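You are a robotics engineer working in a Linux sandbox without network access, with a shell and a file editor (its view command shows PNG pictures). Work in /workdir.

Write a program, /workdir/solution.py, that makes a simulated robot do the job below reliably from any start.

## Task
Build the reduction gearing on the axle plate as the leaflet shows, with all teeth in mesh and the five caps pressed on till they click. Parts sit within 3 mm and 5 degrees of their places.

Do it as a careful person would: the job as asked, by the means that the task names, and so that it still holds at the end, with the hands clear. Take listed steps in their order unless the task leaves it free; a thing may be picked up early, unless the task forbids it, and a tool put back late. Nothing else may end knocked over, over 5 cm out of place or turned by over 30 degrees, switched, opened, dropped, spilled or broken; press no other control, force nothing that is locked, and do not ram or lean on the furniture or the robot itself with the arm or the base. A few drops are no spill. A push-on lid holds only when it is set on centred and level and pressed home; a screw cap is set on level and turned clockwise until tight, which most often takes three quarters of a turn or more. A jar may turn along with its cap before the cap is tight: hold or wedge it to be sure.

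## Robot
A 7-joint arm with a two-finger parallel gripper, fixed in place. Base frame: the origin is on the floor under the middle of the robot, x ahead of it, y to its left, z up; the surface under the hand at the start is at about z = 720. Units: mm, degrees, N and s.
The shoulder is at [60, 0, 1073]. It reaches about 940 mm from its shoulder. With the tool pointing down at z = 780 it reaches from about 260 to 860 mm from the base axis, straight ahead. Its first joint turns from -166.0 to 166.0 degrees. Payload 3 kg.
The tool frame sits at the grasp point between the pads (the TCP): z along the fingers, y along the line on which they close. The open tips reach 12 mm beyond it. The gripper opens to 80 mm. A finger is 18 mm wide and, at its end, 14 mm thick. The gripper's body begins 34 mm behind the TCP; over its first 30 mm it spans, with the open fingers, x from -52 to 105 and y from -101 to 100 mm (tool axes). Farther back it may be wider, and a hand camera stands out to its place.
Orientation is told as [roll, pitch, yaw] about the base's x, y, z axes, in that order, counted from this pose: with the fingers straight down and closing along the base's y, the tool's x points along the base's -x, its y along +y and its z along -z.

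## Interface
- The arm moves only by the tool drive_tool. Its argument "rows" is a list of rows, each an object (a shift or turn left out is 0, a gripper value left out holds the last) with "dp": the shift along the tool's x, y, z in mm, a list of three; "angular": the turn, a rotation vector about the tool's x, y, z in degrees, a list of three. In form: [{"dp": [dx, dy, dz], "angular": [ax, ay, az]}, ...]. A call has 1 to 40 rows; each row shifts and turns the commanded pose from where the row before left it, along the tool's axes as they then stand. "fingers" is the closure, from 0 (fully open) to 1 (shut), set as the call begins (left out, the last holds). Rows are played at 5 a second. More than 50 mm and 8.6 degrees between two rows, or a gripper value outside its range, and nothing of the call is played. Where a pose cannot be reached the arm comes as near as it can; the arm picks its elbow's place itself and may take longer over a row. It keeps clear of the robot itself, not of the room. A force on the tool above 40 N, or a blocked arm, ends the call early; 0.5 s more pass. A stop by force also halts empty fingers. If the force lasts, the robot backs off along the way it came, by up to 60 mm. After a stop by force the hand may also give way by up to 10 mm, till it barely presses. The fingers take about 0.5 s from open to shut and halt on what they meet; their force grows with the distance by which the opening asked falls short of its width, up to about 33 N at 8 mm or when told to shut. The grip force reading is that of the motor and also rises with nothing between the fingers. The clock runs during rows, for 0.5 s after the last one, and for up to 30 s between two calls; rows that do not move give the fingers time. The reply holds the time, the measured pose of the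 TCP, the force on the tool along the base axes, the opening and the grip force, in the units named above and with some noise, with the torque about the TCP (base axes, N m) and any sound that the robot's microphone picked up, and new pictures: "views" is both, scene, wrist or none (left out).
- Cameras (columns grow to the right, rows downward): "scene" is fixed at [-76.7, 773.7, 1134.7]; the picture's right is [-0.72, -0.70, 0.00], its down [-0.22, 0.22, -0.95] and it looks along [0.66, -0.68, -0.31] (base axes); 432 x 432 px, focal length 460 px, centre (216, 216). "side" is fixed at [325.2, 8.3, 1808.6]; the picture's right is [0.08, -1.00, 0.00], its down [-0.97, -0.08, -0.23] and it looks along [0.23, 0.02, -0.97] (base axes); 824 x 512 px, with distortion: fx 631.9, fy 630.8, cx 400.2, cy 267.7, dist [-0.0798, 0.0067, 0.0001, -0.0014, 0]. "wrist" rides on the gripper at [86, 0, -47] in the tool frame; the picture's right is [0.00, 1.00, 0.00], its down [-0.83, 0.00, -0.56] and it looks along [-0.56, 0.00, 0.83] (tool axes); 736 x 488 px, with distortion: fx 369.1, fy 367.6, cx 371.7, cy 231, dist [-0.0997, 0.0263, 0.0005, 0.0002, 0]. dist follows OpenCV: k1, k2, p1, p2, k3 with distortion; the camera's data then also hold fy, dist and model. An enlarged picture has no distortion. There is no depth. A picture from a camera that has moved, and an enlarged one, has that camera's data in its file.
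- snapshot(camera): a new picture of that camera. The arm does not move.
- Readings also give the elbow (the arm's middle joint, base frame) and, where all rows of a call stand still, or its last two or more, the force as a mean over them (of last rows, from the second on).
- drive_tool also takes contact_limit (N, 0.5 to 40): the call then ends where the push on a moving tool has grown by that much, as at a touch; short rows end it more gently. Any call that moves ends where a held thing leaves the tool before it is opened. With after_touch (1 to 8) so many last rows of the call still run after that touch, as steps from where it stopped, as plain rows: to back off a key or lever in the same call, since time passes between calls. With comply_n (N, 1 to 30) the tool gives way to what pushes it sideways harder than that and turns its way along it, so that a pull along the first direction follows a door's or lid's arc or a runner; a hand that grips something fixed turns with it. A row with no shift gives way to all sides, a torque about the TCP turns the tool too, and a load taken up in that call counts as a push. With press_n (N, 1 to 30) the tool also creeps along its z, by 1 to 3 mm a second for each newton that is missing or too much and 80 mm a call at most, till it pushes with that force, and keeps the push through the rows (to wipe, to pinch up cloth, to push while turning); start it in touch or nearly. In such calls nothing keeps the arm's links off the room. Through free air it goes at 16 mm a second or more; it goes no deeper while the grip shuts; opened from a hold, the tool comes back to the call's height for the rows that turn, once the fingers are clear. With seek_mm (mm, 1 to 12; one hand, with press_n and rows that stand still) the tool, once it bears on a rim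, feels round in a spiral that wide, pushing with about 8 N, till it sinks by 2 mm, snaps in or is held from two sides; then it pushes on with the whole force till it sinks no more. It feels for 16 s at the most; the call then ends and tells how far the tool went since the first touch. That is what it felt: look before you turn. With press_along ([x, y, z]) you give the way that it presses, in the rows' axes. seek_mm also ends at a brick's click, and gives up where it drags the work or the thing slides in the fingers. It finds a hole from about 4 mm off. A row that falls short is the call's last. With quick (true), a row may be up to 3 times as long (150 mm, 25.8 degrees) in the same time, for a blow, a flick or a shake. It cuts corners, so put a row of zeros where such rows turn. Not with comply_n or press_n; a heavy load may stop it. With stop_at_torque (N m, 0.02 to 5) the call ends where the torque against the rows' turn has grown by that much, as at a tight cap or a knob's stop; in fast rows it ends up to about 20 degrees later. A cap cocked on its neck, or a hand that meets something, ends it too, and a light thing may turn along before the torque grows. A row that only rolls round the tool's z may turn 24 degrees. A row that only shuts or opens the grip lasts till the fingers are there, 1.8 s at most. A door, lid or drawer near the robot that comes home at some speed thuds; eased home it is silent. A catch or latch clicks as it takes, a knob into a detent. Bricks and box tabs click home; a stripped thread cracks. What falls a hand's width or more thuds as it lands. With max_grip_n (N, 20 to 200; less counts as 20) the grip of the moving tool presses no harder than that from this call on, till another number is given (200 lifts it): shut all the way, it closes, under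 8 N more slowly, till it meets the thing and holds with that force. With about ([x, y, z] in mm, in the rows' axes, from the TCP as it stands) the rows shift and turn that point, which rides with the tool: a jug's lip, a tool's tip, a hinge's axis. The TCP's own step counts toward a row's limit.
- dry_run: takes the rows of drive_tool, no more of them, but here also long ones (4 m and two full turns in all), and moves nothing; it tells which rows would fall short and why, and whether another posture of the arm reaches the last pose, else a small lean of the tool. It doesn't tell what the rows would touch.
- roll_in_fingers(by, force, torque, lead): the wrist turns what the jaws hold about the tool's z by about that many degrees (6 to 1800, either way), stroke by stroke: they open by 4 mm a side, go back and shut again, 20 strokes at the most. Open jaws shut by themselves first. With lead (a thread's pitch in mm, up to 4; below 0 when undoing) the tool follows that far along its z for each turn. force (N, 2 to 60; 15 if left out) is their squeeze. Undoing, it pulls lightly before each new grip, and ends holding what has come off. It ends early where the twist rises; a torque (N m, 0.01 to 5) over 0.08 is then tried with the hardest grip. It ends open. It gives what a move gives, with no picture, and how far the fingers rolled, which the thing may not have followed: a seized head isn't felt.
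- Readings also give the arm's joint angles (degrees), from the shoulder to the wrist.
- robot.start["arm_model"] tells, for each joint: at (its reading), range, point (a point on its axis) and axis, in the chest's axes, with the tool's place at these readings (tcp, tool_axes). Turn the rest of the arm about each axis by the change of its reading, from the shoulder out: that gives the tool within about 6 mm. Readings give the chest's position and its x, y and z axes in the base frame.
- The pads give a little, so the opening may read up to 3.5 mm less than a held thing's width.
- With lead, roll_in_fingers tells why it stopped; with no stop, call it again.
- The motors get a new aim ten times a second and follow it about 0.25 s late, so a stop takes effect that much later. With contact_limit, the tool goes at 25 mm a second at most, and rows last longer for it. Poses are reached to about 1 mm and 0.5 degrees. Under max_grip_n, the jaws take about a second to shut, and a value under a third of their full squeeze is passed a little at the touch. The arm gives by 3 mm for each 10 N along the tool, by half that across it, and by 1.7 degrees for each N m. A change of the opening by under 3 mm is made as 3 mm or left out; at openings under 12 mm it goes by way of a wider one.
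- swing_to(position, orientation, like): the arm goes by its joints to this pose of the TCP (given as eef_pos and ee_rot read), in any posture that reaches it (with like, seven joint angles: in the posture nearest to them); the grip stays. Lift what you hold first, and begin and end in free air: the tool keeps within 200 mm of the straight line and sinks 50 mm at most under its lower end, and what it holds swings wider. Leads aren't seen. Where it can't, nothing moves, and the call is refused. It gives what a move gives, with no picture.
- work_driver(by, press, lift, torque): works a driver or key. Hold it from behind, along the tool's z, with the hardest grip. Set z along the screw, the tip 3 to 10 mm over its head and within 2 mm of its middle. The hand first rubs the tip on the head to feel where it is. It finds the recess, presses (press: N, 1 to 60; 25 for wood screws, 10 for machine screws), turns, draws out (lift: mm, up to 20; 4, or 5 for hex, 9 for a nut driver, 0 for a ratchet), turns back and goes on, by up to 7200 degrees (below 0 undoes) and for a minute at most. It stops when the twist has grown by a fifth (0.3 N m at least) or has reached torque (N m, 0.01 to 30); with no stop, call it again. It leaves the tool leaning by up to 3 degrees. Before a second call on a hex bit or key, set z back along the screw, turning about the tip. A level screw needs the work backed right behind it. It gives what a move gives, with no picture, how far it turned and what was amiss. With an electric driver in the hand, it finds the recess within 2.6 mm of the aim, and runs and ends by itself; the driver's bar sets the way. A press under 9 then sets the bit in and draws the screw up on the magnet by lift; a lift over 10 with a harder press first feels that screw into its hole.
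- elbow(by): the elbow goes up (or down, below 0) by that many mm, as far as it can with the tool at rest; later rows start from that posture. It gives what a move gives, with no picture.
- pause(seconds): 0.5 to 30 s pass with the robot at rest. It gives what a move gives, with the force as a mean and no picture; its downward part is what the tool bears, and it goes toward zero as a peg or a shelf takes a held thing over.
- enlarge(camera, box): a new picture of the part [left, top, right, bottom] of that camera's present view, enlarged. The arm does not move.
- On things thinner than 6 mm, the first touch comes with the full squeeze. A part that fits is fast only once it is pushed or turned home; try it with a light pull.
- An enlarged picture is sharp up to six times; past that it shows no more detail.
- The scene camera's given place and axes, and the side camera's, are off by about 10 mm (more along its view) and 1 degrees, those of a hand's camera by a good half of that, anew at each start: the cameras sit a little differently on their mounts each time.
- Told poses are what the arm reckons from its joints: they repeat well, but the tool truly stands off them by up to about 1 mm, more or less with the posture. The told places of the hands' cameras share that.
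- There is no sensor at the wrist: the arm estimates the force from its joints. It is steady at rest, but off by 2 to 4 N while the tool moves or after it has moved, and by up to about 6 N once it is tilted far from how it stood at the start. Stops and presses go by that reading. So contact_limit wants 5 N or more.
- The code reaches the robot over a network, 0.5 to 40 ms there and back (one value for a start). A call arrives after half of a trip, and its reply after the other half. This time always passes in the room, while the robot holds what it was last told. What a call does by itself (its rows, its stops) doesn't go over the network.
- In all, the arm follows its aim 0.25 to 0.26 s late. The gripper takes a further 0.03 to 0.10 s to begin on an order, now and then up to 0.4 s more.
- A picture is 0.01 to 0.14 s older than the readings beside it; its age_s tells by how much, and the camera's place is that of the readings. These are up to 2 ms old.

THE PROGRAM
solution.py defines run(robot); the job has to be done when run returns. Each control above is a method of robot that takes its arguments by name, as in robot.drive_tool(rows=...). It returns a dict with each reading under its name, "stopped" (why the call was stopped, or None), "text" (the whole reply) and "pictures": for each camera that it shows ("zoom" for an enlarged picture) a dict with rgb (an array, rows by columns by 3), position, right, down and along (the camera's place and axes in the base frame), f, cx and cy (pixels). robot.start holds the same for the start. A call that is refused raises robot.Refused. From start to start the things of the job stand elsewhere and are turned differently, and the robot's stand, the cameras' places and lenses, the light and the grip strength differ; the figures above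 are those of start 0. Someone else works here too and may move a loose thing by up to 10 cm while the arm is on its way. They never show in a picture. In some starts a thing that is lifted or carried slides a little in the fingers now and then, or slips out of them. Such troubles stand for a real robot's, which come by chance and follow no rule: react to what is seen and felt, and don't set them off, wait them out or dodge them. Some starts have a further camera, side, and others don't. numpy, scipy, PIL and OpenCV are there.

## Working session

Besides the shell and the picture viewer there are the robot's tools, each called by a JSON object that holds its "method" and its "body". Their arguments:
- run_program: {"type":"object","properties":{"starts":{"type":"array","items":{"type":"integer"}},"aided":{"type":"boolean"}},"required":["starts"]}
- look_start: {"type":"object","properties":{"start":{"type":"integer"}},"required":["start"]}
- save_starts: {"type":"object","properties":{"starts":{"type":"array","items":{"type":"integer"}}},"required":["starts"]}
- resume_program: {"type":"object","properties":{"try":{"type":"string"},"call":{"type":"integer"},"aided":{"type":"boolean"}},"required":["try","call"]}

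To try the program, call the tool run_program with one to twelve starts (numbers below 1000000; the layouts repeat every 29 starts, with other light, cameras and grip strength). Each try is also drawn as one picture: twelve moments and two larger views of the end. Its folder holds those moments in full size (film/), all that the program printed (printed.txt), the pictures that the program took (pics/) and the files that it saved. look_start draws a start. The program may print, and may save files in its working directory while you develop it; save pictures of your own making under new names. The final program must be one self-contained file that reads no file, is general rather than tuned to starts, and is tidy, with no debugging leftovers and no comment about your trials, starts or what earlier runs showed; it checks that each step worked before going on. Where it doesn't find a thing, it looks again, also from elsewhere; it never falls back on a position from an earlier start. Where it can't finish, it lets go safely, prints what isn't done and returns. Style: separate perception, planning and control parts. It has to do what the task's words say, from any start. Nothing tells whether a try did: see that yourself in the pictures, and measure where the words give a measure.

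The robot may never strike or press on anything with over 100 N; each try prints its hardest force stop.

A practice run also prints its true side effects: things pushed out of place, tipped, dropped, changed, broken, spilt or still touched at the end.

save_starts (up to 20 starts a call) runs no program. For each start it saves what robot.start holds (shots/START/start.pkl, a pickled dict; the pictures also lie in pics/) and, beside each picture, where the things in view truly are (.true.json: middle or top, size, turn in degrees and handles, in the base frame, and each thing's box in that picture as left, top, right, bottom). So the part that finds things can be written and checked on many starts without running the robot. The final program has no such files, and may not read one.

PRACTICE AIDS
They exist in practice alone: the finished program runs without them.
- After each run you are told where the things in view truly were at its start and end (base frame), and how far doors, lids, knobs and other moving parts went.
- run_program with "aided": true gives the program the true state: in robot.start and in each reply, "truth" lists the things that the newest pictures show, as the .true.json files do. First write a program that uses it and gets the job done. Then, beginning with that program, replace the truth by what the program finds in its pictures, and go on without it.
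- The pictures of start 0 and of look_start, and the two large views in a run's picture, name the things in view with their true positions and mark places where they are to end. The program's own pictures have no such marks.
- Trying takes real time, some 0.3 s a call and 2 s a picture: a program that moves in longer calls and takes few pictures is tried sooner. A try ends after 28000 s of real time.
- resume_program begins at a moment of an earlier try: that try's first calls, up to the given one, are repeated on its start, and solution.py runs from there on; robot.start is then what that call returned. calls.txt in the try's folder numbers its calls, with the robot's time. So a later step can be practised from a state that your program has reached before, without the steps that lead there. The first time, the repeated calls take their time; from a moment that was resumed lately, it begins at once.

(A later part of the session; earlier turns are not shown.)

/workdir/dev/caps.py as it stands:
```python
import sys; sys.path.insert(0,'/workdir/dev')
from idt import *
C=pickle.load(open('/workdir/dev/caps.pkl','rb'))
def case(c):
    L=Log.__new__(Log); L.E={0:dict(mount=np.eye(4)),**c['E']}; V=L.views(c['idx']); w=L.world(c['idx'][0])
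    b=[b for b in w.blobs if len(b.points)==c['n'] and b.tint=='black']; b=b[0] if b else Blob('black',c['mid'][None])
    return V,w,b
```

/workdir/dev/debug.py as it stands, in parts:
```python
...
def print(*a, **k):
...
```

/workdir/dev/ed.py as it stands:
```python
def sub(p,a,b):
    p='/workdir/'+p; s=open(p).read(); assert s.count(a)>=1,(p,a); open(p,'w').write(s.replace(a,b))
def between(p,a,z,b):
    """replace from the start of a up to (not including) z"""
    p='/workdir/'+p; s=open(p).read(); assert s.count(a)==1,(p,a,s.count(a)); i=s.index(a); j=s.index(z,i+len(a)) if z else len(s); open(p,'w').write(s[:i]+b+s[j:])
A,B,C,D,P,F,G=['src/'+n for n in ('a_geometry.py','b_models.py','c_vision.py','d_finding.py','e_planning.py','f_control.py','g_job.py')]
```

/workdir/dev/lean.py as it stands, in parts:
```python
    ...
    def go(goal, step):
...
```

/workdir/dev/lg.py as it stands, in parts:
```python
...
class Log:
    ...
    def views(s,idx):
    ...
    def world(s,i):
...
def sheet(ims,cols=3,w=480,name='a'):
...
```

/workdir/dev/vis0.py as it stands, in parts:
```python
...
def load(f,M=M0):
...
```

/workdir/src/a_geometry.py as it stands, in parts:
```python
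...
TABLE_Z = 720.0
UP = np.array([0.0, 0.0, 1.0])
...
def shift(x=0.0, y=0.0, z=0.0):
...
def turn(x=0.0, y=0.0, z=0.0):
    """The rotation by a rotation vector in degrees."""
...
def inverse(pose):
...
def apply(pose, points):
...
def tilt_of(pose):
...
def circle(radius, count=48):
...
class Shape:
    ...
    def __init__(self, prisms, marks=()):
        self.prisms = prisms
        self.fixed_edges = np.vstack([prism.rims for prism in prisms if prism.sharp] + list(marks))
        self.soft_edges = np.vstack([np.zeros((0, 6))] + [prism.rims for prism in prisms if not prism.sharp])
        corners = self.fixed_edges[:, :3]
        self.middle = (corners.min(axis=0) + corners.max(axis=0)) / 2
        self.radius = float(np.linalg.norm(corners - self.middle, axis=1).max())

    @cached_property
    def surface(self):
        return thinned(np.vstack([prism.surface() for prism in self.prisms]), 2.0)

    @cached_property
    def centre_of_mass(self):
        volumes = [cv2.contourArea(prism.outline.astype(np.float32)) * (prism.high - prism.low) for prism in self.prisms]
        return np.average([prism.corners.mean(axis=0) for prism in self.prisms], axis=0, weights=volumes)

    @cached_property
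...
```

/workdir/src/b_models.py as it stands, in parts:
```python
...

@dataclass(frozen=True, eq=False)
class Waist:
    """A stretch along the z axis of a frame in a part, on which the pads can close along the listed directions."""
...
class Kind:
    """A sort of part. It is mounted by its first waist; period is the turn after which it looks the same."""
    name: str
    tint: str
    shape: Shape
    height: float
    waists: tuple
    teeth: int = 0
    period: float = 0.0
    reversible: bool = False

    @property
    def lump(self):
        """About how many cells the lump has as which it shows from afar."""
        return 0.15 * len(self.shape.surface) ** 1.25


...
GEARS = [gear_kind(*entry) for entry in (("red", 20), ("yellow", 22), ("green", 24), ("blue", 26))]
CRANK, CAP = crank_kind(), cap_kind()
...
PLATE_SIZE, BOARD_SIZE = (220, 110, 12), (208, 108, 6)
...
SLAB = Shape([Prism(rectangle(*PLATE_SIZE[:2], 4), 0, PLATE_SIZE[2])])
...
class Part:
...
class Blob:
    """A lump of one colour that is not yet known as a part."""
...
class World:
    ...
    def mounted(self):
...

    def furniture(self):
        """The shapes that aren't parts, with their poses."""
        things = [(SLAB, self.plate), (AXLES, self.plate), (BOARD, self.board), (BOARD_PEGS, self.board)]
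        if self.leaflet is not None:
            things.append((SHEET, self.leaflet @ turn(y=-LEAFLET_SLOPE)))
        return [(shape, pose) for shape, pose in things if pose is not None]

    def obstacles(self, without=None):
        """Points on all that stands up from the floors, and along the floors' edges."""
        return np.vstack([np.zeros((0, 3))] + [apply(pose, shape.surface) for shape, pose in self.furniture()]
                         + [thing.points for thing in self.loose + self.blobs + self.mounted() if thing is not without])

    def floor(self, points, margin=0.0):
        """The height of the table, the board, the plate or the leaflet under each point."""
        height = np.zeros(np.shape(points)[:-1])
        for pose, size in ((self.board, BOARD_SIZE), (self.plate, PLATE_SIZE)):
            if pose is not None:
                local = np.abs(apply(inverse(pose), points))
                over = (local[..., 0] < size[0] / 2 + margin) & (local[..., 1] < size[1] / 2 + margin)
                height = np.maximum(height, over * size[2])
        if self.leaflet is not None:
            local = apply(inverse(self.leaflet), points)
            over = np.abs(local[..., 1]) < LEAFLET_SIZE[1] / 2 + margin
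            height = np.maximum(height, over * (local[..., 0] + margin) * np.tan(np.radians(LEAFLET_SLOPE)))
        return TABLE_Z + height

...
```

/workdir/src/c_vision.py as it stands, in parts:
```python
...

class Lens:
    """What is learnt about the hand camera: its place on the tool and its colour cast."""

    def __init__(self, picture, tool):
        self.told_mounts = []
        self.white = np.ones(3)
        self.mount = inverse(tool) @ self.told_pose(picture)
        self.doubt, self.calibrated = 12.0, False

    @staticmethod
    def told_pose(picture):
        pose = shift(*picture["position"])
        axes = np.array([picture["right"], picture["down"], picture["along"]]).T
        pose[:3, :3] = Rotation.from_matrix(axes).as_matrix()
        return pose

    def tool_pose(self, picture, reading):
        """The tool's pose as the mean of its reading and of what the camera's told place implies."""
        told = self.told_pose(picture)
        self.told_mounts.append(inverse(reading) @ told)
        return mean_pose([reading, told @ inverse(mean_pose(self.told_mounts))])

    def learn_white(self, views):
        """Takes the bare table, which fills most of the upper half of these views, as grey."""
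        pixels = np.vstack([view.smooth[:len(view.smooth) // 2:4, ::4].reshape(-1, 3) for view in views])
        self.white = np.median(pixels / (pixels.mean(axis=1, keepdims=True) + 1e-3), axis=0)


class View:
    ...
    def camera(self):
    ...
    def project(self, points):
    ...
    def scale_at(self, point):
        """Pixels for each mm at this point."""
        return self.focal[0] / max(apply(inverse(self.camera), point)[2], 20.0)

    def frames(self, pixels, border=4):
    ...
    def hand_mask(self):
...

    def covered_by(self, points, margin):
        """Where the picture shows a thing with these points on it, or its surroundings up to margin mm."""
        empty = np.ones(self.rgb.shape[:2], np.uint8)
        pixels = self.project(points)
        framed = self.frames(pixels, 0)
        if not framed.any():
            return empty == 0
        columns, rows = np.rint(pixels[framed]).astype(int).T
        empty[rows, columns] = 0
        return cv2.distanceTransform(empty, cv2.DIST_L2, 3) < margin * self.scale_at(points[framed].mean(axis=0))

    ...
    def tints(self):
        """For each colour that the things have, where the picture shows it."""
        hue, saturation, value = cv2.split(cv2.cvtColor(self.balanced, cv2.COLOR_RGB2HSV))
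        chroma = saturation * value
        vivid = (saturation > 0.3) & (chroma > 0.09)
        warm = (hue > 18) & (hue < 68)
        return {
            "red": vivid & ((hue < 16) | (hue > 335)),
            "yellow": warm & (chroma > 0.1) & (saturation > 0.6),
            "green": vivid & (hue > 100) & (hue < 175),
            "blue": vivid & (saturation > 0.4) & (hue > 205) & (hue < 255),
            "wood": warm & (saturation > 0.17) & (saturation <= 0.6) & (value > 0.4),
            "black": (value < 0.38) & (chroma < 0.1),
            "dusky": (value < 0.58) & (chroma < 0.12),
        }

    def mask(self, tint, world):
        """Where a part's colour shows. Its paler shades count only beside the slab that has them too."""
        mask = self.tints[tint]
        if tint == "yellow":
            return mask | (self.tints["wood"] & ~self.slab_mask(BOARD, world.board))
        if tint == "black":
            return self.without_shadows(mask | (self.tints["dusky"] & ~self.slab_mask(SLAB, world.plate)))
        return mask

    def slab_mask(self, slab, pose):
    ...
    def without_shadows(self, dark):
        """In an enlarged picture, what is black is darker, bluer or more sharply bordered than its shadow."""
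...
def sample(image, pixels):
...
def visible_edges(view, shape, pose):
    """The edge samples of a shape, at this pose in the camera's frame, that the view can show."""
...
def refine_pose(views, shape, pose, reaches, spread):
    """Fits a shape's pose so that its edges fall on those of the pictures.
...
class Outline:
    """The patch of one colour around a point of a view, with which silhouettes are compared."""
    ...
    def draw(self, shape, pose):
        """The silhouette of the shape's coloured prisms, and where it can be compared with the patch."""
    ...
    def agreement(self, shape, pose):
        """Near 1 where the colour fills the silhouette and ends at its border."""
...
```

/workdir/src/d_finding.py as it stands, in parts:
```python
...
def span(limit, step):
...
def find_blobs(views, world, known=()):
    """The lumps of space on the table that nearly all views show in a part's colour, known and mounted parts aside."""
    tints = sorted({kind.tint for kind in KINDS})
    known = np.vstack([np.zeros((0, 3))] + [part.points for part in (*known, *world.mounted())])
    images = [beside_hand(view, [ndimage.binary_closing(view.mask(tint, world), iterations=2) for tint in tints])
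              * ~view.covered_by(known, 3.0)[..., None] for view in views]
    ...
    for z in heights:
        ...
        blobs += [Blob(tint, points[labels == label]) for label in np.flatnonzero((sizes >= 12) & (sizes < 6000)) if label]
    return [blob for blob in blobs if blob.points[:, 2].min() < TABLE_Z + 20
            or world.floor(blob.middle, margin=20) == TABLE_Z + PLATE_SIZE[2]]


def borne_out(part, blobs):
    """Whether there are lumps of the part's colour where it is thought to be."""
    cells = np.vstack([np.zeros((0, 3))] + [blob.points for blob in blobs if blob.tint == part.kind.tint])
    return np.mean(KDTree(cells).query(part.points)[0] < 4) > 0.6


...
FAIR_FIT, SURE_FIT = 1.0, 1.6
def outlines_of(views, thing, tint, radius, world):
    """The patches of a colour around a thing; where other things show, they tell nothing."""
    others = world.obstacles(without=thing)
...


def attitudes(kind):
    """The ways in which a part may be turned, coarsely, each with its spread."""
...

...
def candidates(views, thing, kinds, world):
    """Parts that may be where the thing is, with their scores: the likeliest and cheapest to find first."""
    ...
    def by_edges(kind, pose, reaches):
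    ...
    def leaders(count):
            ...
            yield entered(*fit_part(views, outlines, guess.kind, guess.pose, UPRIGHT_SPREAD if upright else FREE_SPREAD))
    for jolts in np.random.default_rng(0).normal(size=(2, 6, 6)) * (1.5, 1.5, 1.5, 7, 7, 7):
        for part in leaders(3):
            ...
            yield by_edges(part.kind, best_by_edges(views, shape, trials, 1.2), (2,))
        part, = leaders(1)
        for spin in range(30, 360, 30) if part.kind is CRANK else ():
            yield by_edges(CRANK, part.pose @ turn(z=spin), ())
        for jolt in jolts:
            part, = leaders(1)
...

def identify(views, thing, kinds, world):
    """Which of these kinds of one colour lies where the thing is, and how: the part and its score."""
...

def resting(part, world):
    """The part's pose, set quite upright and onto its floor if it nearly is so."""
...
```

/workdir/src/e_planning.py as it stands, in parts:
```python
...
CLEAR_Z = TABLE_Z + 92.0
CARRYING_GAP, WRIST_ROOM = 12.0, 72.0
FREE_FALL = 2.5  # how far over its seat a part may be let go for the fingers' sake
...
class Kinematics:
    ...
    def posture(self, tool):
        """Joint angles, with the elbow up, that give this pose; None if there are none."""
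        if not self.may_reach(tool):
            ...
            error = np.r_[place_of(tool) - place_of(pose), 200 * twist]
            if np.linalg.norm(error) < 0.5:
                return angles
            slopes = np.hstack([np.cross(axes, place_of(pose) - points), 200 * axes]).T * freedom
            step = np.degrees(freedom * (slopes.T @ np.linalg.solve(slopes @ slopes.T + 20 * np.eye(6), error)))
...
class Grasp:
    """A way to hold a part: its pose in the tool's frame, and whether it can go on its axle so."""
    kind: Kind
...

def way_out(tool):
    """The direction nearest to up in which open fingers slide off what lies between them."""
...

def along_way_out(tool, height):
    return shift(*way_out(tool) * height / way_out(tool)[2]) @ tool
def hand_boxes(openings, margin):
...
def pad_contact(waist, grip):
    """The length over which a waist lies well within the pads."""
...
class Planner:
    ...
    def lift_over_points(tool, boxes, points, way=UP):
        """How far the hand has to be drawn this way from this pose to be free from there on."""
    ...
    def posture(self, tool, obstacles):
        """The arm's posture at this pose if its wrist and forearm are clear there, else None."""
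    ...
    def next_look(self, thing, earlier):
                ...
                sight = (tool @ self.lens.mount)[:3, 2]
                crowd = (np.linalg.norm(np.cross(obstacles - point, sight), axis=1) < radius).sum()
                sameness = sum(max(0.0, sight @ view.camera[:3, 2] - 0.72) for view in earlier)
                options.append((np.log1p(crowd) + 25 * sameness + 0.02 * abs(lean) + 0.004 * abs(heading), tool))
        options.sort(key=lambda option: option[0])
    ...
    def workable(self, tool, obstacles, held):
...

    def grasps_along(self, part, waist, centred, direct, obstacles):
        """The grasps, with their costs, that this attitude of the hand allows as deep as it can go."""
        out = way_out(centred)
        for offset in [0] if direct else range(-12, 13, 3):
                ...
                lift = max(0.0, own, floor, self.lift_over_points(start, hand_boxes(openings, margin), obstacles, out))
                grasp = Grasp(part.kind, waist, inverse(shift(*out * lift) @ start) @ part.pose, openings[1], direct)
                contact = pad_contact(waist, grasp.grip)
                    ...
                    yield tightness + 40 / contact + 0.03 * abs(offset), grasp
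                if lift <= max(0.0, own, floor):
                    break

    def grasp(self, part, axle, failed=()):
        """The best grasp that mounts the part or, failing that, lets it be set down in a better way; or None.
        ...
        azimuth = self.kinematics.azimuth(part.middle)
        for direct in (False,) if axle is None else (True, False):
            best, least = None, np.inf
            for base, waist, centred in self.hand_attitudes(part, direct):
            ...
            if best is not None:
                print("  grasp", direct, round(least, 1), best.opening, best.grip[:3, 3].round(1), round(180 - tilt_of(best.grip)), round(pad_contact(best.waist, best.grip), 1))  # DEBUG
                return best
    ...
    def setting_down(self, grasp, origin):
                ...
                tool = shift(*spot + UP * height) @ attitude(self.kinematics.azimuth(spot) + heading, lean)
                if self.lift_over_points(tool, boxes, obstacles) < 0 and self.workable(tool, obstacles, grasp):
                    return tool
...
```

```bash
cd /workdir && cat > dev/onplate.py <<'E'
import sys; sys.path.insert(0,'/workdir/dev')
from idt import *
C=[c for c in pickle.load(open('/workdir/dev/onplate.pkl','rb')) if c['on'][0]['centre'][2]<810]
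def case(c,survey=False):
    L=Log.__new__(Log); L.E={0:dict(mount=np.eye(4)),**c['E']}
    return L.views(range(c['idx'][0]-12,c['idx'][0]) if survey else c['idx']),L.world(c['idx'][0])
E
cat > /tmp/t.py <<'E'
import sys; sys.path.insert(0,'/workdir/dev')
from onplate import *
pickle.dump(C,open('/workdir/dev/onplate.pkl','wb'))
ims=[]
for c in C:
    if c['idx'][0] in (202,240):
        V,w=case(c); row=[]
        for v in V:
            im=v.rgb.copy(); p=v.project(c['on'][0]['centre']); cv2.circle(im,tuple(p.astype(int)),45,(255,0,255),1); ims.append(im)
            m=v.rgb.copy(); m[v.mask('black',w)]=(255,0,255); row.append(m)
        ims+=row
sheet(ims,3,530)
E
OMP_NUM_THREADS=1 python /tmp/t.py; grep -n -A14 "#240 #241" runs/020_start42/out.txt | cut -c1-160;  grep -n -A8 "#202 #203" runs/020_start33/out.txt | cut -c1-160
```

```text
237:#240 #241 #242 plate [572.1 -54.  720. ] 8.17 0.55
238-#243 #244 #245 inspect black 233 [606. -26. 740.] 3 ('axle cap', array([592.2, -37.3, 744.1]), 738.3, 0) 0.33
239-#246 #247 #248 inspect black 240 [606. -26. 740.] 3 ('axle cap', array([605.7, -57.4, 735.2]), 729.4, 1) 0.32
240-#249 #250 #251 inspect black 40 [638. -66. 737.] 3 ('axle cap', array([631.1, -57.2, 718.2]), 712.4, 1) 0.32
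241-#252 #253 #254 inspect black 21 [650. -34. 739.] 3 ('axle cap', array([638.3, -36.9, 740. ]), 739.3, 83) 0.32
242-#255 #256 #257 inspect black 20 [521. -54. 735.] 3 ('axle cap', array([543.1, -36.9, 739.9]), 739.7, 88) 0.33
243-  grasp True 4.6 33 [ 0.   0.  13.8] 0 8.7
244-#258   pregrasp [ 0.46 -0.04 -0.  ] 0.0 1.91
245-  grip 14.3 [-0.39 -0.35 -0.4 ]
246-  realign [-0.1 -0.3 -0.3] [-0.3 -0.1  0. ]
247-#259   held [0.01 0.54 0.04] [-0.1 -0.2  0. ] 0.83 14.3
248-#260   plate [ 0.4   0.06 -0.31] 719.7 7.93 0.75
249-  realign [-0.5  0.   0.1] [ 0.   0.4 -0.2]
250-  down [-0.   0.5  3. ] 2.0 4.0 [-1.4 -1.7  0.9] 14.3
251-#261   plate [ 0.16  0.32 -0.27] 719.5 8.07 0.68
220:#202 #203 #204 plate [648.  144.8 720.2] -89.36 0.51
221-#205 #206 #207 inspect black 846 [623. 114. 750.] 3 ('axle cap', array([631.7, 125.2, 754.4]), 748.6, 0) 0.37
222-#208 #209 #210 inspect black 26 [632.  52. 738.] 3 ('axle cap', array([639.7,  67.6, 739.2]), 733.4, 1) 0.53
223-#211 #212 #213 inspect black 12 [597. 128. 798.] 3 ('axle cap', array([623.7, 144.9, 738.5]), 738.3, 88) 0.35
224-  grasp True 4.6 33 [ 0.   0.  13.8] 0 8.7
225-#214   pregrasp [ 0.31 -0.1  -0.  ] 0.0 1.94
226-  grip 14.2 [ 0.27 -0.23 -0.4 ]
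227-  realign [-0.7  0.1 -0.1] [ 0.1 -0.1 -0.2]
228-#215   held [ 0.12 -0.18 -0.11] [-0. -0.  0.] 0.87 14.2
```

View /workdir/pics/a.png

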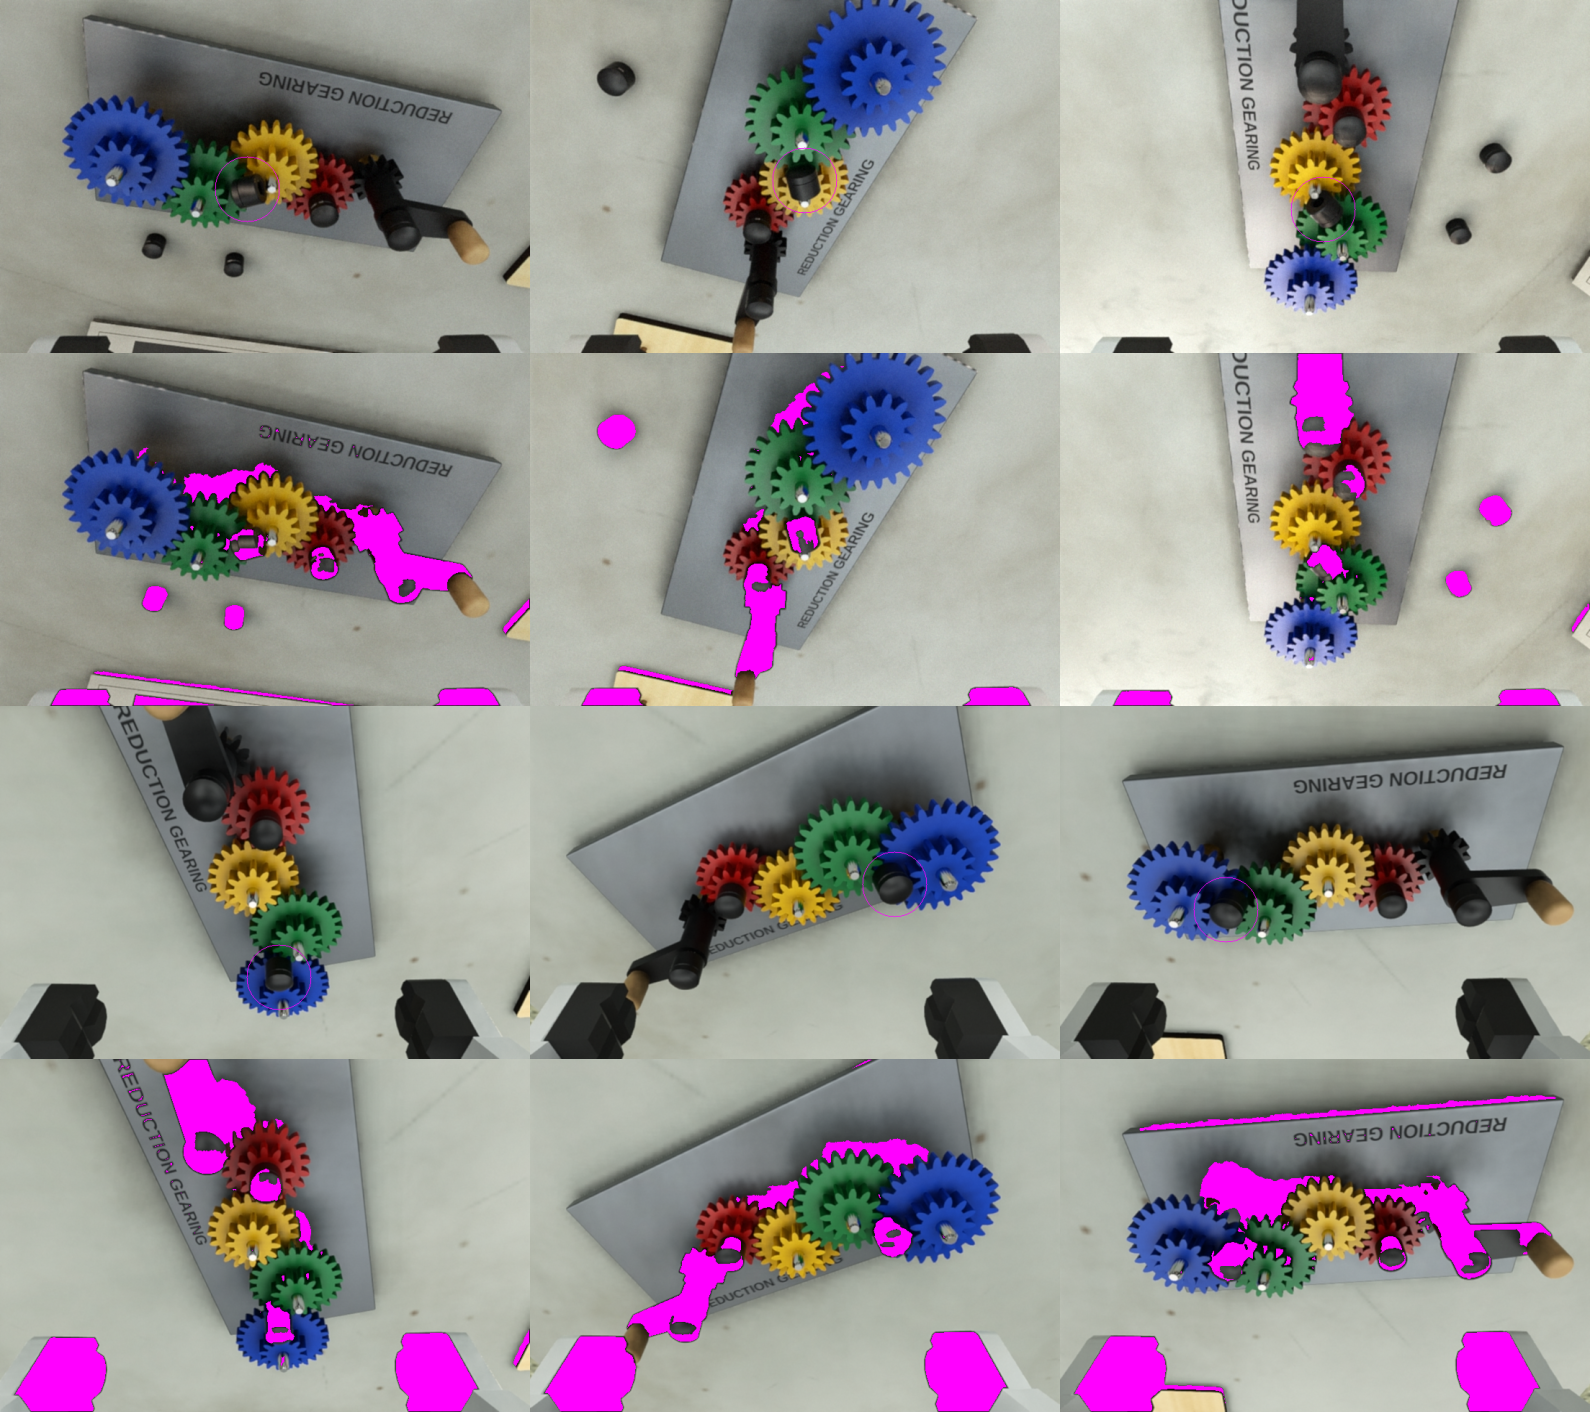

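```bash
cd /workdir && cp -r src /tmp/src_020 && cat > /tmp/e.py <<'E'
import sys; sys.path.insert(0,'/workdir/dev')
from ed import *
# models
sub(B,'''    def furniture(self):''','''    def gearing(self, other_than=None):
        """Points on the mounted gears, but for one of that colour."""
        return points_of(part for part in self.mounted() if part.kind in GEARS and part.kind.tint != other_than)

    def furniture(self):''')
sub(B,'''@dataclass
class World:''','''def points_of(things):
    return np.vstack([np.zeros((0, 3))] + [thing.points for thing in things])


@dataclass
class World:''')
between(B,'''        return np.vstack([np.zeros((0, 3))] + [apply(pose, shape.surface)''','''    def floor(''','''        things = points_of(thing for thing in self.loose + self.blobs + self.mounted() if thing is not without)
        return np.vstack([things] + [apply(pose, shape.surface) for shape, pose in self.furniture()])

    def on_plate(self, thing, margin=0.0):
        return (np.abs(apply(inverse(self.plate), thing.middle)[:2]) < np.divide(PLATE_SIZE[:2], 2) + margin).all()

''')
# vision
between(C,'''    def covered_by(self''','''    @cached_property
    def features''','''    def depth_of(self, points):
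        return apply(inverse(self.camera), points)[..., 2]

    def depths(self, points, margin):
        """For each pixel, the depth of the nearest of the points that show within margin mm of it."""
        nearest = np.full(self.rgb.shape[:2], FAR, np.float32)
        points = points[self.frames(self.project(points), 0)]
        if not len(points):
            return nearest
        columns, rows = np.rint(self.project(points)).astype(int).T
        np.minimum.at(nearest, (rows, columns), self.depth_of(points))
        side = 2 * round(margin * self.scale_at(points.mean(axis=0))) + 1
        return cv2.erode(nearest, cv2.getStructuringElement(cv2.MORPH_ELLIPSE, (side, side)))

    def covered_by(self, points, margin):
        return self.depths(points, margin) < FAR

''')
sub(C,'''max(apply(inverse(self.camera), point)[2], 20.0)''','''max(self.depth_of(point), 20.0)''')
sub(C,'''=

\nclass Lens:''','''=

FAR = 1e4


class Lens:''')
sub(C,'''            "dusky": (value < 0.58) & (chroma < 0.12),
''','''            "dusky": (value < 0.58) & (chroma < 0.12),
            "drab": (value < 0.75) & (chroma < 0.02 + 0.3 * value),
''')
sub(C,'''            return self.without_shadows(mask | (self.tints["dusky"] & ~self.slab_mask(SLAB, world.plate)))
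''','''            mask = self.without_shadows(mask | (self.tints["dusky"] & ~self.slab_mask(SLAB, world.plate)))
            return np.where(self.covered_by(world.gearing(), 1.5), self.tints["drab"], mask)
''')
sub(C,'''Its paler shades count only beside the slab that has them too.''','''Its paler shades don't count in front of a slab that has them too.''')
# finding
sub(D,'''np.vstack([np.zeros((0, 3))] + [part.points for part in (*known, *world.mounted())])''','''points_of((*known, *world.mounted()))''')
sub(D,'''np.vstack([np.zeros((0, 3))] + [blob.points for blob in blobs if blob.tint == part.kind.tint])''','''points_of(blob for blob in blobs if blob.tint == part.kind.tint)''')
sub(D,'''    return [blob for blob in blobs if blob.points[:, 2].min() < TABLE_Z + 20
            or world.floor(blob.middle, margin=20) == TABLE_Z + PLATE_SIZE[2]]
''','''    return [blob for blob in blobs if blob.points[:, 2].min() < TABLE_Z + 20 or world.on_plate(blob, 20)]


def sight_limits(view, tint, others, world):
    """For each pixel, up to what depth it tells of a part of this colour among the other things' points.

    Mounted gears of another colour only hide what lies behind them; anything else may be taken for the part.
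    """
    nearest = view.depths(others, 1.8)
    return np.where(view.depths(world.gearing(tint), 1.8) <= nearest, nearest, 0)


def search_plate(views, tint, world):
    """The spots on the plate and on its parts at which a small round patch of this colour shows best."""
    cells = apply(world.plate, list(product(span(108, 3), span(54, 3), np.arange(19, 82, 3))))
    gaps = KDTree(points_of(world.mounted())).query(cells)[0]
    cells = cells[(gaps > 4) & ((gaps < 11) | (cells[:, 2] < world.plate[2, 3] + 24))]
    probes = np.array([circle(4.5, 12), circle(11.5, 12)])
    others, filled, known = world.obstacles(), 0.0, 0.0
    for view in views:
        pixels = view.project(cells[:, None] + probes.reshape(-1, 2) @ view.camera[:3, :2].T)
        limits = sample(sight_limits(view, tint, others, world) * ~view.hand_mask(), pixels.round())
        telling = view.frames(pixels) & (limits > view.depth_of(cells)[:, None])
        filled, known = filled + telling * sample(view.mask(tint, world).astype(np.float32), pixels), known + telling
    filled, known = (counts.reshape(-1, 2, 12).sum(axis=2).T for counts in (filled, known))
    scores = filled[0] / (known[0] + 4) - (filled[1] + 2) / (known[1] + 4)
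    spots = []
    while len(spots) < 3 and scores.max() > 0.3:
        best = cells[np.argmax(scores)]
        print("spot", tint, best.round(), round(scores.max(), 2))  # DEBUG
        spots.append(Blob(tint, best + CAP.shape.surface - CAP.shape.middle))
        scores[np.linalg.norm(cells - best, axis=1) < 16] = 0
    return spots
''')
between(D,'''    """The patches of a colour around a thing;''','''def attitudes''','''    """The patches of a colour around a thing, as far as other things leave them to be told."""
    middle, others = thing.middle, world.obstacles(without=thing)
    others = others[np.linalg.norm(others - middle, axis=1) < 110]
    unknowns = [sight_limits(view, tint, others, world) < view.depth_of(middle) for view in views]
    return [Outline(view, view.mask(tint, world), unknown, middle, radius) for view, unknown in zip(views, unknowns)]


''')
between(D,'''def identify(views''','''def resting''','''def right_way_round(views, cap):
    """The cap, or the same turned end for end: whichever has more of its edges borne out than not."""
    def surplus(pose):
        fits = [(view, *refine_pose([view], CAP.shape, pose, (0.9, 0.5), (0.5, 0.5, 0.5, 0, 0, 0))) for view in views]
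        return sum((support - 0.5) * len(visible_edges(view, CAP.shape, inverse(view.camera) @ seen))
                   for view, seen, support in fits)

    other = cap.pose @ shift(z=2 * CAP.shape.centre_of_mass[2]) @ turn(x=180)
    other = refine_pose(views, CAP.shape, other, (1.5, 1.0, 0.7, 0.5), (5, 5, 5, 20, 20, 20))[0]
    return Part(CAP, max(cap.pose, other, key=surplus))


def identify(views, thing, kinds, world):
    """Which of these kinds of one colour lies where the thing is, and how: the part and its score."""
    best, most = None, -np.inf
    for part, score in candidates(views, thing, kinds, world):
        if score > most:
            best, most = part, score
        if most > SURE_FIT:
            break
    return right_way_round(views, best) if best.kind is CAP else best, most


''')
E
python /tmp/e.py; cat > /tmp/t.py <<'E'
import sys; sys.path.insert(0,'/workdir/dev')
from onplate import *
ims=[]
for c in C:
    V,w=case(c); t=c['on'][0]; k=KN[t['name']]; w.blobs=[]; t0=time.time()
    print(c['run'],c['idx'],t['name'],t['centre'],t['tilt'])
    S=search_plate(V,k.tint,w)
    if not S: continue
    p,s=identify(V,S[0],[k],w); print('   ->',p.middle.round(1),round(tilt_of(p.pose)),round(s,2),round(time.time()-t0))
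    if c['idx'][0] in (202,240):
        for v in V:
            m=v.rgb.copy(); m[v.mask('black',w)]=(255,0,255); ims.append(m)
sheet(ims,3,530)
E
OMP_NUM_THREADS=1 python /tmp/t.py
```

```text
018_start5 [141, 142, 143] short spacer [577.0, 114.0, 740.0] 90
spot yellow [576. 114. 743.] 0.78
   -> [576.1 115.1 744.5] 89 1.3 3
019_start9 [97, 98, 99] long spacer [642.0, -39.0, 740.0] 90
spot yellow [641. -43. 742.] 0.44
spot yellow [646. -28. 739.] 0.3
   -> [642.1 -39.6 740.4] 91 1.34 3
020_start33 [82, 83, 84] short spacer [613.0, 222.0, 738.0] 0
spot yellow [611. 219. 742.] 0.78
   -> [613.1 222.4 738.2] 3 1.3 2
020_start33 [114, 115, 116] medium spacer [634.0, 147.0, 742.0] 0
spot yellow [633. 151. 739.] 0.62
   -> [634.7 147.9 742.3] 1 1.25 3
020_start33 [202, 203, 204] axle cap [645.0, 125.0, 773.0] 98
spot black [645. 124. 775.] 0.81
spot black [630. 112. 742.] 0.5
spot black [637.  97. 739.] 0.44
   -> [645.9 125.8 772.9] 4 0.84 3
020_start33 [237, 238, 239] axle cap [635.0, 118.0, 772.0] 58
spot black [636. 118. 772.] 0.82
spot black [630. 108. 745.] 0.46
spot black [621. 129. 742.] 0.43
   -> [635.1 119.8 770.7] 58 1.05 3
020_start39 [110, 111, 112] medium spacer [503.0, 213.0, 742.0] 0
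spot yellow [504. 210. 739.] 0.68
   -> [503.2 212.7 742. ] 2 1.27 3
020_start42 [240, 241, 242] axle cap [629.0, -52.0, 781.0] 5
spot black [626. -52. 781.] 0.83
spot black [637. -23. 760.] 0.53
spot black [612. -18. 754.] 0.47
   -> [628.  -51.9 779.3] 4 0.95 3
020_start42 [315, 316, 317] axle cap [631.0, -51.0, 780.0] 0
spot black [629. -52. 784.] 0.81
spot black [635. -30. 742.] 0.44
spot black [613. -18. 754.] 0.42
   -> [629.5 -51.  778.9] 5 0.92 3
020_start42 [443, 444, 445] axle cap [630.0, -52.0, 779.0] 3
spot black [629. -52. 781.] 0.81
spot black [637. -23. 763.] 0.48
spot black [612. -18. 754.] 0.47
   -> [629.1 -51.9 778.6] 4 0.97 4
020_start42 [510, 511, 512] axle cap [631.0, -52.0, 780.0] 0
spot black [629. -52. 781.] 0.81
spot black [637. -24. 760.] 0.55
spot black [642. -32. 742.] 0.48
   -> [629.6 -51.4 778.8] 2 0.93 4
020_start42 [638, 639, 640] axle cap [631.0, -52.0, 779.0] 3
spot black [626. -52. 784.] 0.81
spot black [637. -23. 763.] 0.47
spot black [612. -18. 754.] 0.43
   -> [629.3 -51.5 778.7] 4 0.87 4
```

```bash
cd /workdir && cat > /tmp/t.py <<'E'
import sys; sys.path.insert(0,'/workdir/dev')
from onplate import *
import caps
ims=[]
cases=[(*case(c),c['on'][0]) for c in C if c['idx'][0] in (202,240)]+[(*caps.case(c)[:2],c['t']) for c in caps.C if c['idx'][0] in (288,252) and c['run'][-2:] in ('33','39')]
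for V,w,t in cases:
    w.blobs=[]; b=Blob('black',t['centre']+CAP.shape.surface-CAP.shape.middle+(1,1,2))
    p,s=identify(V,b,[CAP],w); print(t['centre'],t['tilt'],'   ->',p.middle.round(1),round(tilt_of(p.pose)),round(s,2))
    O=outlines_of(V,b,'black',28,w); row=[]
    for v,o in zip(V,O):
        seen,sup=refine_pose([v],CAP.shape,p.pose,(0.9,0.5),(0.5,0.5,0.5,0,0,0)); print('   ',round(sup,2),round(o.agreement(CAP.shape,seen),2))
        warp=np.c_[np.eye(2)*o.factor,-o.origin]*1.5; n=int(len(o.mask)*1.5)
        a=cv2.warpAffine(draw(v,[(CAP.shape,p.pose)][:0],1.5),warp,(n,n))
        d=o.draw(CAP.shape,p.pose)[0]
        m=cv2.resize(np.dstack([o.mask*255,d*160,(1-o.known)*255]).astype(np.uint8),(n,n)); row+=[a,m]
    while len(row)<6: row.append(row[0]*0)
    ims.append(np.hstack(row))
cv2.imwrite('pics/a.png',np.vstack(ims)[...,::-1])
E
OMP_NUM_THREADS=1 python /tmp/t.py
```

```text
[645.0, 125.0, 773.0] 98    -> [646.2 125.1 773.7] 175 0.81
    0.34 0.14
    0.45 0.31
    0.3 0.39
[629.0, -52.0, 781.0] 5    -> [628.  -51.9 779.3] 4 0.96
    0.4 0.43
    0.65 0.31
    0.71 0.45
[635.0, 118.0, 772.0] 58    -> [635.4 119.6 771.5] 57 1.43
    0.83 0.68
    0.74 0.66
    0.93 0.82
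[547.0, 95.0, 727.0] 0    -> [547.3  95.3 726.4] 1 1.43
    0.9 0.45
    0.63 0.9
    0.89 0.54
```

View /workdir/pics/a.png

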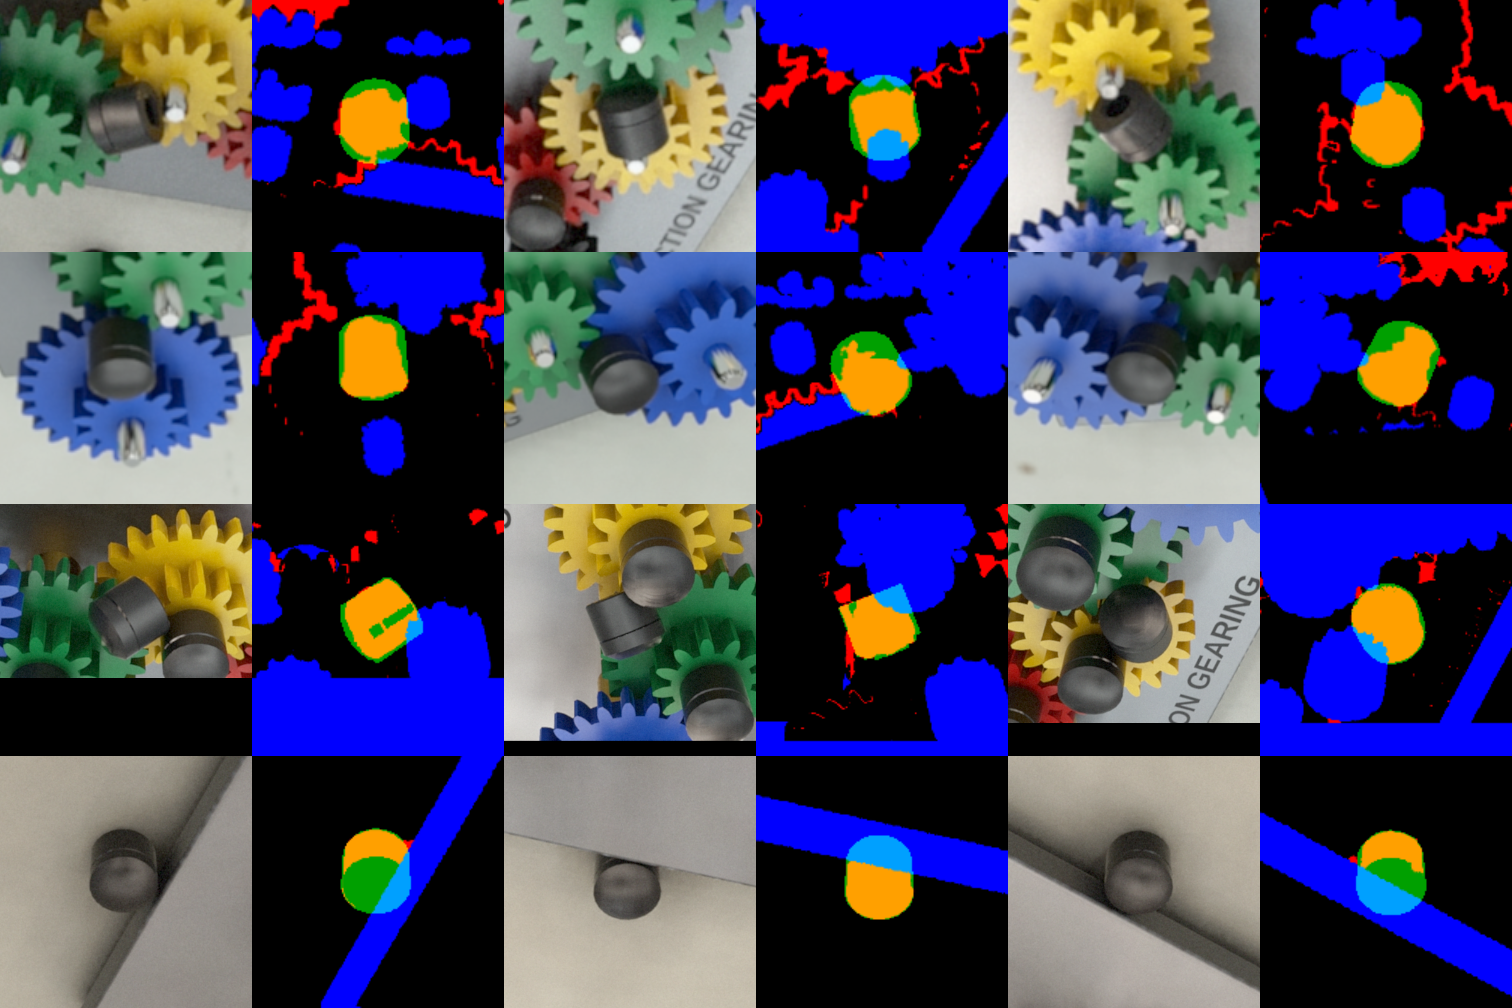

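```bash
cd /workdir && cat > /tmp/e.py <<'E'
import sys; sys.path.insert(0,'/workdir/dev')
from ed import *
sub(C,'''(value < 0.75) & (chroma < 0.02 + 0.3 * value)''','''(value < 0.75) & (chroma < 0.07 + 0.27 * value)''')
sub(C,'''world.gearing(), 1.5)''','''world.gearing(), 1.3)''')
sub(D,'''    for jolts in np.random''','''    part, = leaders(1)
    for attitude in attitudes(CAP) if part.kind is CAP and max(score for _, score in found) > 0.6 else ():
        yield by_edges(CAP, shift(*part.middle) @ attitude @ shift(*-CAP.shape.middle), ())
    for jolts in np.random''')
E
python /tmp/e.py; time OMP_NUM_THREADS=1 python /tmp/t.py;  cat > /tmp/t2.py <<'E'
import sys; sys.path.insert(0,'/workdir/dev')
from caps import *
for c in C:
    V,w,b=case(c); t0=time.time(); p,s=identify(V,b,[CAP],w)
    if abs(tilt_of(p.pose)-c['t']['tilt'])>5 or s<1.6: print(c['run'],c['idx'][0],c['t']['tilt'],'|',round(tilt_of(p.pose)),round(s,2),round(time.time()-t0))
E
OMP_NUM_THREADS=1 python /tmp/t2.py
```

```text
[645.0, 125.0, 773.0] 98    -> [645.9 124.9 773.5] 89 0.93
    0.32 0.45
    0.45 0.56
    0.47 0.63
[629.0, -52.0, 781.0] 5    -> [628.  -52.  779.3] 4 1.17
    0.42 0.56
    0.63 0.55
    0.67 0.5
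[635.0, 118.0, 772.0] 58    -> [635.4 119.6 771.5] 57 1.48
    0.83 0.74
    0.75 0.74
    0.92 0.82
[547.0, 95.0, 727.0] 0    -> [547.3  95.3 726.4] 1 1.43
    0.92 0.45
    0.63 0.9
    0.88 0.55
020_start33 288 58 | 1 0.44 4
020_start33 420 58 | 3 0.47 4
020_start35 736 87 | 87 1.48 6
020_start39 252 0 | 1 1.43 8
020_start39 286 0 | 1 1.43 6
real	0m33.617s
user	0m32.294s
sys	0m0.926s
```

```bash
cd /workdir && cat dev/mc.py; cat > /tmp/e.py <<'E'
import sys; sys.path.insert(0,'/workdir/dev')
from ed import *
sub(P,'''            if np.linalg.norm(error) < 0.5:
                return angles
''','''            if np.linalg.norm(error) < 0.5:
                return angles if abs(angles[4]) < 50 + 2 * max(angles[5], 0) else None
''')
sub(P,'''        """Joint angles, with the elbow up, that give this pose; None if there are none."""''','''        """Joint angles that give this pose with the elbow up and the wrist not about to flip; or None."""''')
between(P,'''    """A way to hold a part:''','''    @property
    def points''','''    """A way to hold a part: its pose in the tool's frame, and the way in which the hand leaves with it.

    A direct one can put the part on its axle; a slanted one draws it from under something.
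    """
    kind: Kind
    waist: Waist
    grip: np.ndarray
    opening: float
    direct: bool = True
    slanted: bool = False

''')
between(P,'''def way_out(tool):''','''def along_way_out''','''def way_out(tool, slanted=False):
    """The direction in which open fingers slide off what lies between them: nearest to up, or straight back."""
    direction = -tool[:3, 2] if slanted else UP - tool[:3, 1] * tool[2, 1]
    return direction / np.linalg.norm(direction)


''')
sub(P,'''CARRYING_GAP, WRIST_ROOM = 12.0, 72.0''','''APPROACH, CARRYING_GAP, WRIST_ROOM = 34.0, 12.0, 72.0''')
sub(P,'''centred, direct, obstacles):
        """The grasps, with their costs, that this attitude of the hand allows as deep as it can go."""
        out = way_out(centred)''','''centred, direct, slanted, obstacles):
        """The grasps, with their costs, that this attitude of the hand allows as deep as it can go."""
        out = way_out(centred, slanted)''')
between(P,'''                grasp = Grasp(part.kind, waist, inverse(''','''                if lift <= max(''','''                tool = shift(*out * lift) @ start
                grasp = Grasp(part.kind, waist, inverse(tool) @ part.pose, openings[1], direct, slanted)
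                contact = pad_contact(waist, grasp.grip)
                if contact > (4.5 if direct else 2.5) and (not slanted or self.rises_freely(tool, grasp, obstacles)):
                    yield tightness + 40 / contact + 0.03 * abs(offset), grasp
''')
sub(P,'''    def grasp(self, part, axle, failed=()):''','''    def rises_freely(self, tool, grasp, obstacles):
        """Whether hand and part can go up once they have been drawn straight back."""
        boxes = np.vstack([hand_boxes((grasp.waist.width, grasp.opening), 1.2), grasp.box])
        return self.lift_over_points(tool @ shift(z=-APPROACH), boxes, obstacles) < 0

    def overhung(self, part):
        """Whether a mounted gear juts out over the part."""
        gearing = self.world.gearing()
        over = gearing[gearing[:, 2] > part.points[:, 2].max(), :2]
        return KDTree(part.points[:, :2]).query(over)[0].min(initial=np.inf) < 0.7

    def grasp(self, part, axle, failed=()):''')
sub(P,'''        for direct in (False,) if axle is None else (True, False):
''','''        sorts = ((True, False), (False, False), (False, True))
        for direct, slanted in sorts[2 if self.overhung(part) else axle is None:]:
''')
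sub(P,'''centred, direct, obstacles):
                    cost''','''centred, direct, slanted, obstacles):
                    cost''')
sub(P,'''print("  grasp", direct,''','''print("  grasp", direct, slanted,''')
between(P,'''                if self.lift_over_points(tool, boxes, obstacles) < 0 and self.workable''',None,'''                if (self.lift_over_points(tool, boxes, obstacles) < 0 and self.workable(tool, obstacles, grasp)
                        and self.kinematics.posture(tool)[5] > 20):
                    return tool
        return None
''')
between(P,'''                crowd = (np.linalg''','''                sameness''','''                aside = np.linalg.norm(np.cross(obstacles - point, sight), axis=1)
                in_front = (aside < radius - 6) & ((obstacles - point) @ sight < 0)
                crowd = np.log1p((aside < radius).sum()) + np.log1p(in_front.sum())
''')
sub(P,'''np.log1p(crowd) + 25''','''crowd + 25''')
E
python /tmp/e.py
```

```text
import sys,io,contextlib; sys.path.insert(0,'/workdir/dev')
from lg import *
L=Log(sys.argv[1]); rng=np.random.default_rng(1)
picks=[i for i,e in enumerate(L.E) if e['tag']=='pick']
def world_at(n):
    i=next(i for i in picks if sum(map(len,L.E[i]['stacks']))==n); return L.world(i),L.view(i)
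for n in map(int,sys.argv[2].split(',')):
    w,v=world_at(n); kind,axle=STEPS[n]; pl=Planner(Kinematics(L.start),w,v.lens); out=[]; t=time.time()
    while len(out)<int(sys.argv[3]):
        tilt=rng.choice([0,90,180]) if not kind.teeth else rng.choice([0,180])
        loc=shift(rng.uniform(-75,100),rng.uniform(-32,32),30)@turn(z=rng.uniform(0,360))@turn(y=tilt)@shift(*-kind.shape.middle)
        p=Part(kind,laid(kind,w.plate@loc,w))
        pts=apply(inverse(w.plate),p.points)
        if any(pr.contains(apply(inverse(ps),pts)).any() for sh,ps in w.assembly()[1:] for pr in sh.prisms): continue
        w.loose.append(p)
        with contextlib.redirect_stdout(io.StringIO()): g=pl.grasp(p,axle)
        w.loose.remove(p); m=apply(inverse(w.plate),p.middle)
        out.append('%d,%d,%d:%s'%(m[0],m[1],tilt,'NONE' if g is None else 'D' if g.direct else round(best_release(g)[0])))
    print(n,kind.name,'%.0fs'%(time.time()-t),sum('NONE' in o for o in out),' '.join(out),flush=True)
```

```bash
cd /workdir && export OMP_NUM_THREADS=1; (timeout 550 python dev/mc.py 019_start10 12 24 > /tmp/mc1.txt &  timeout 550 python dev/mc.py 019_start7 1,3,4 14 > /tmp/mc2.txt; wait); cat /tmp/mc1.txt /tmp/mc2.txt
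```

```text
1 short spacer 225s 2 91,-22,90:4 -20,-4,90:NONE 21,-30,0:0 4,-23,0:0 9,30,0:0 51,2,0:NONE 94,1,180:0 34,17,0:0 -68,1,180:0 -64,9,180:0 -29,21,0:0 14,16,90:40 44,18,90:5 65,-19,180:0
3 long spacer 96s 2 75,24,0:D -27,-31,180:0 36,19,180:0 9,25,180:0 28,-30,0:D 69,24,90:3 -64,20,180:0 -9,-11,180:0 -5,-31,180:0 -1,-25,0:D 76,8,90:NONE 20,-19,0:0 -32,-15,90:NONE 58,12,180:0
4 extra long spacer 28s 0 -9,-5,0:D 27,21,90:1 63,16,180:0 85,12,180:0 13,18,0:D 16,-22,180:0 53,-19,180:0 -34,21,0:D 97,16,180:0 -72,0,180:0 83,-30,180:0 99,-15,0:D 66,8,0:D 58,-30,90:40
```

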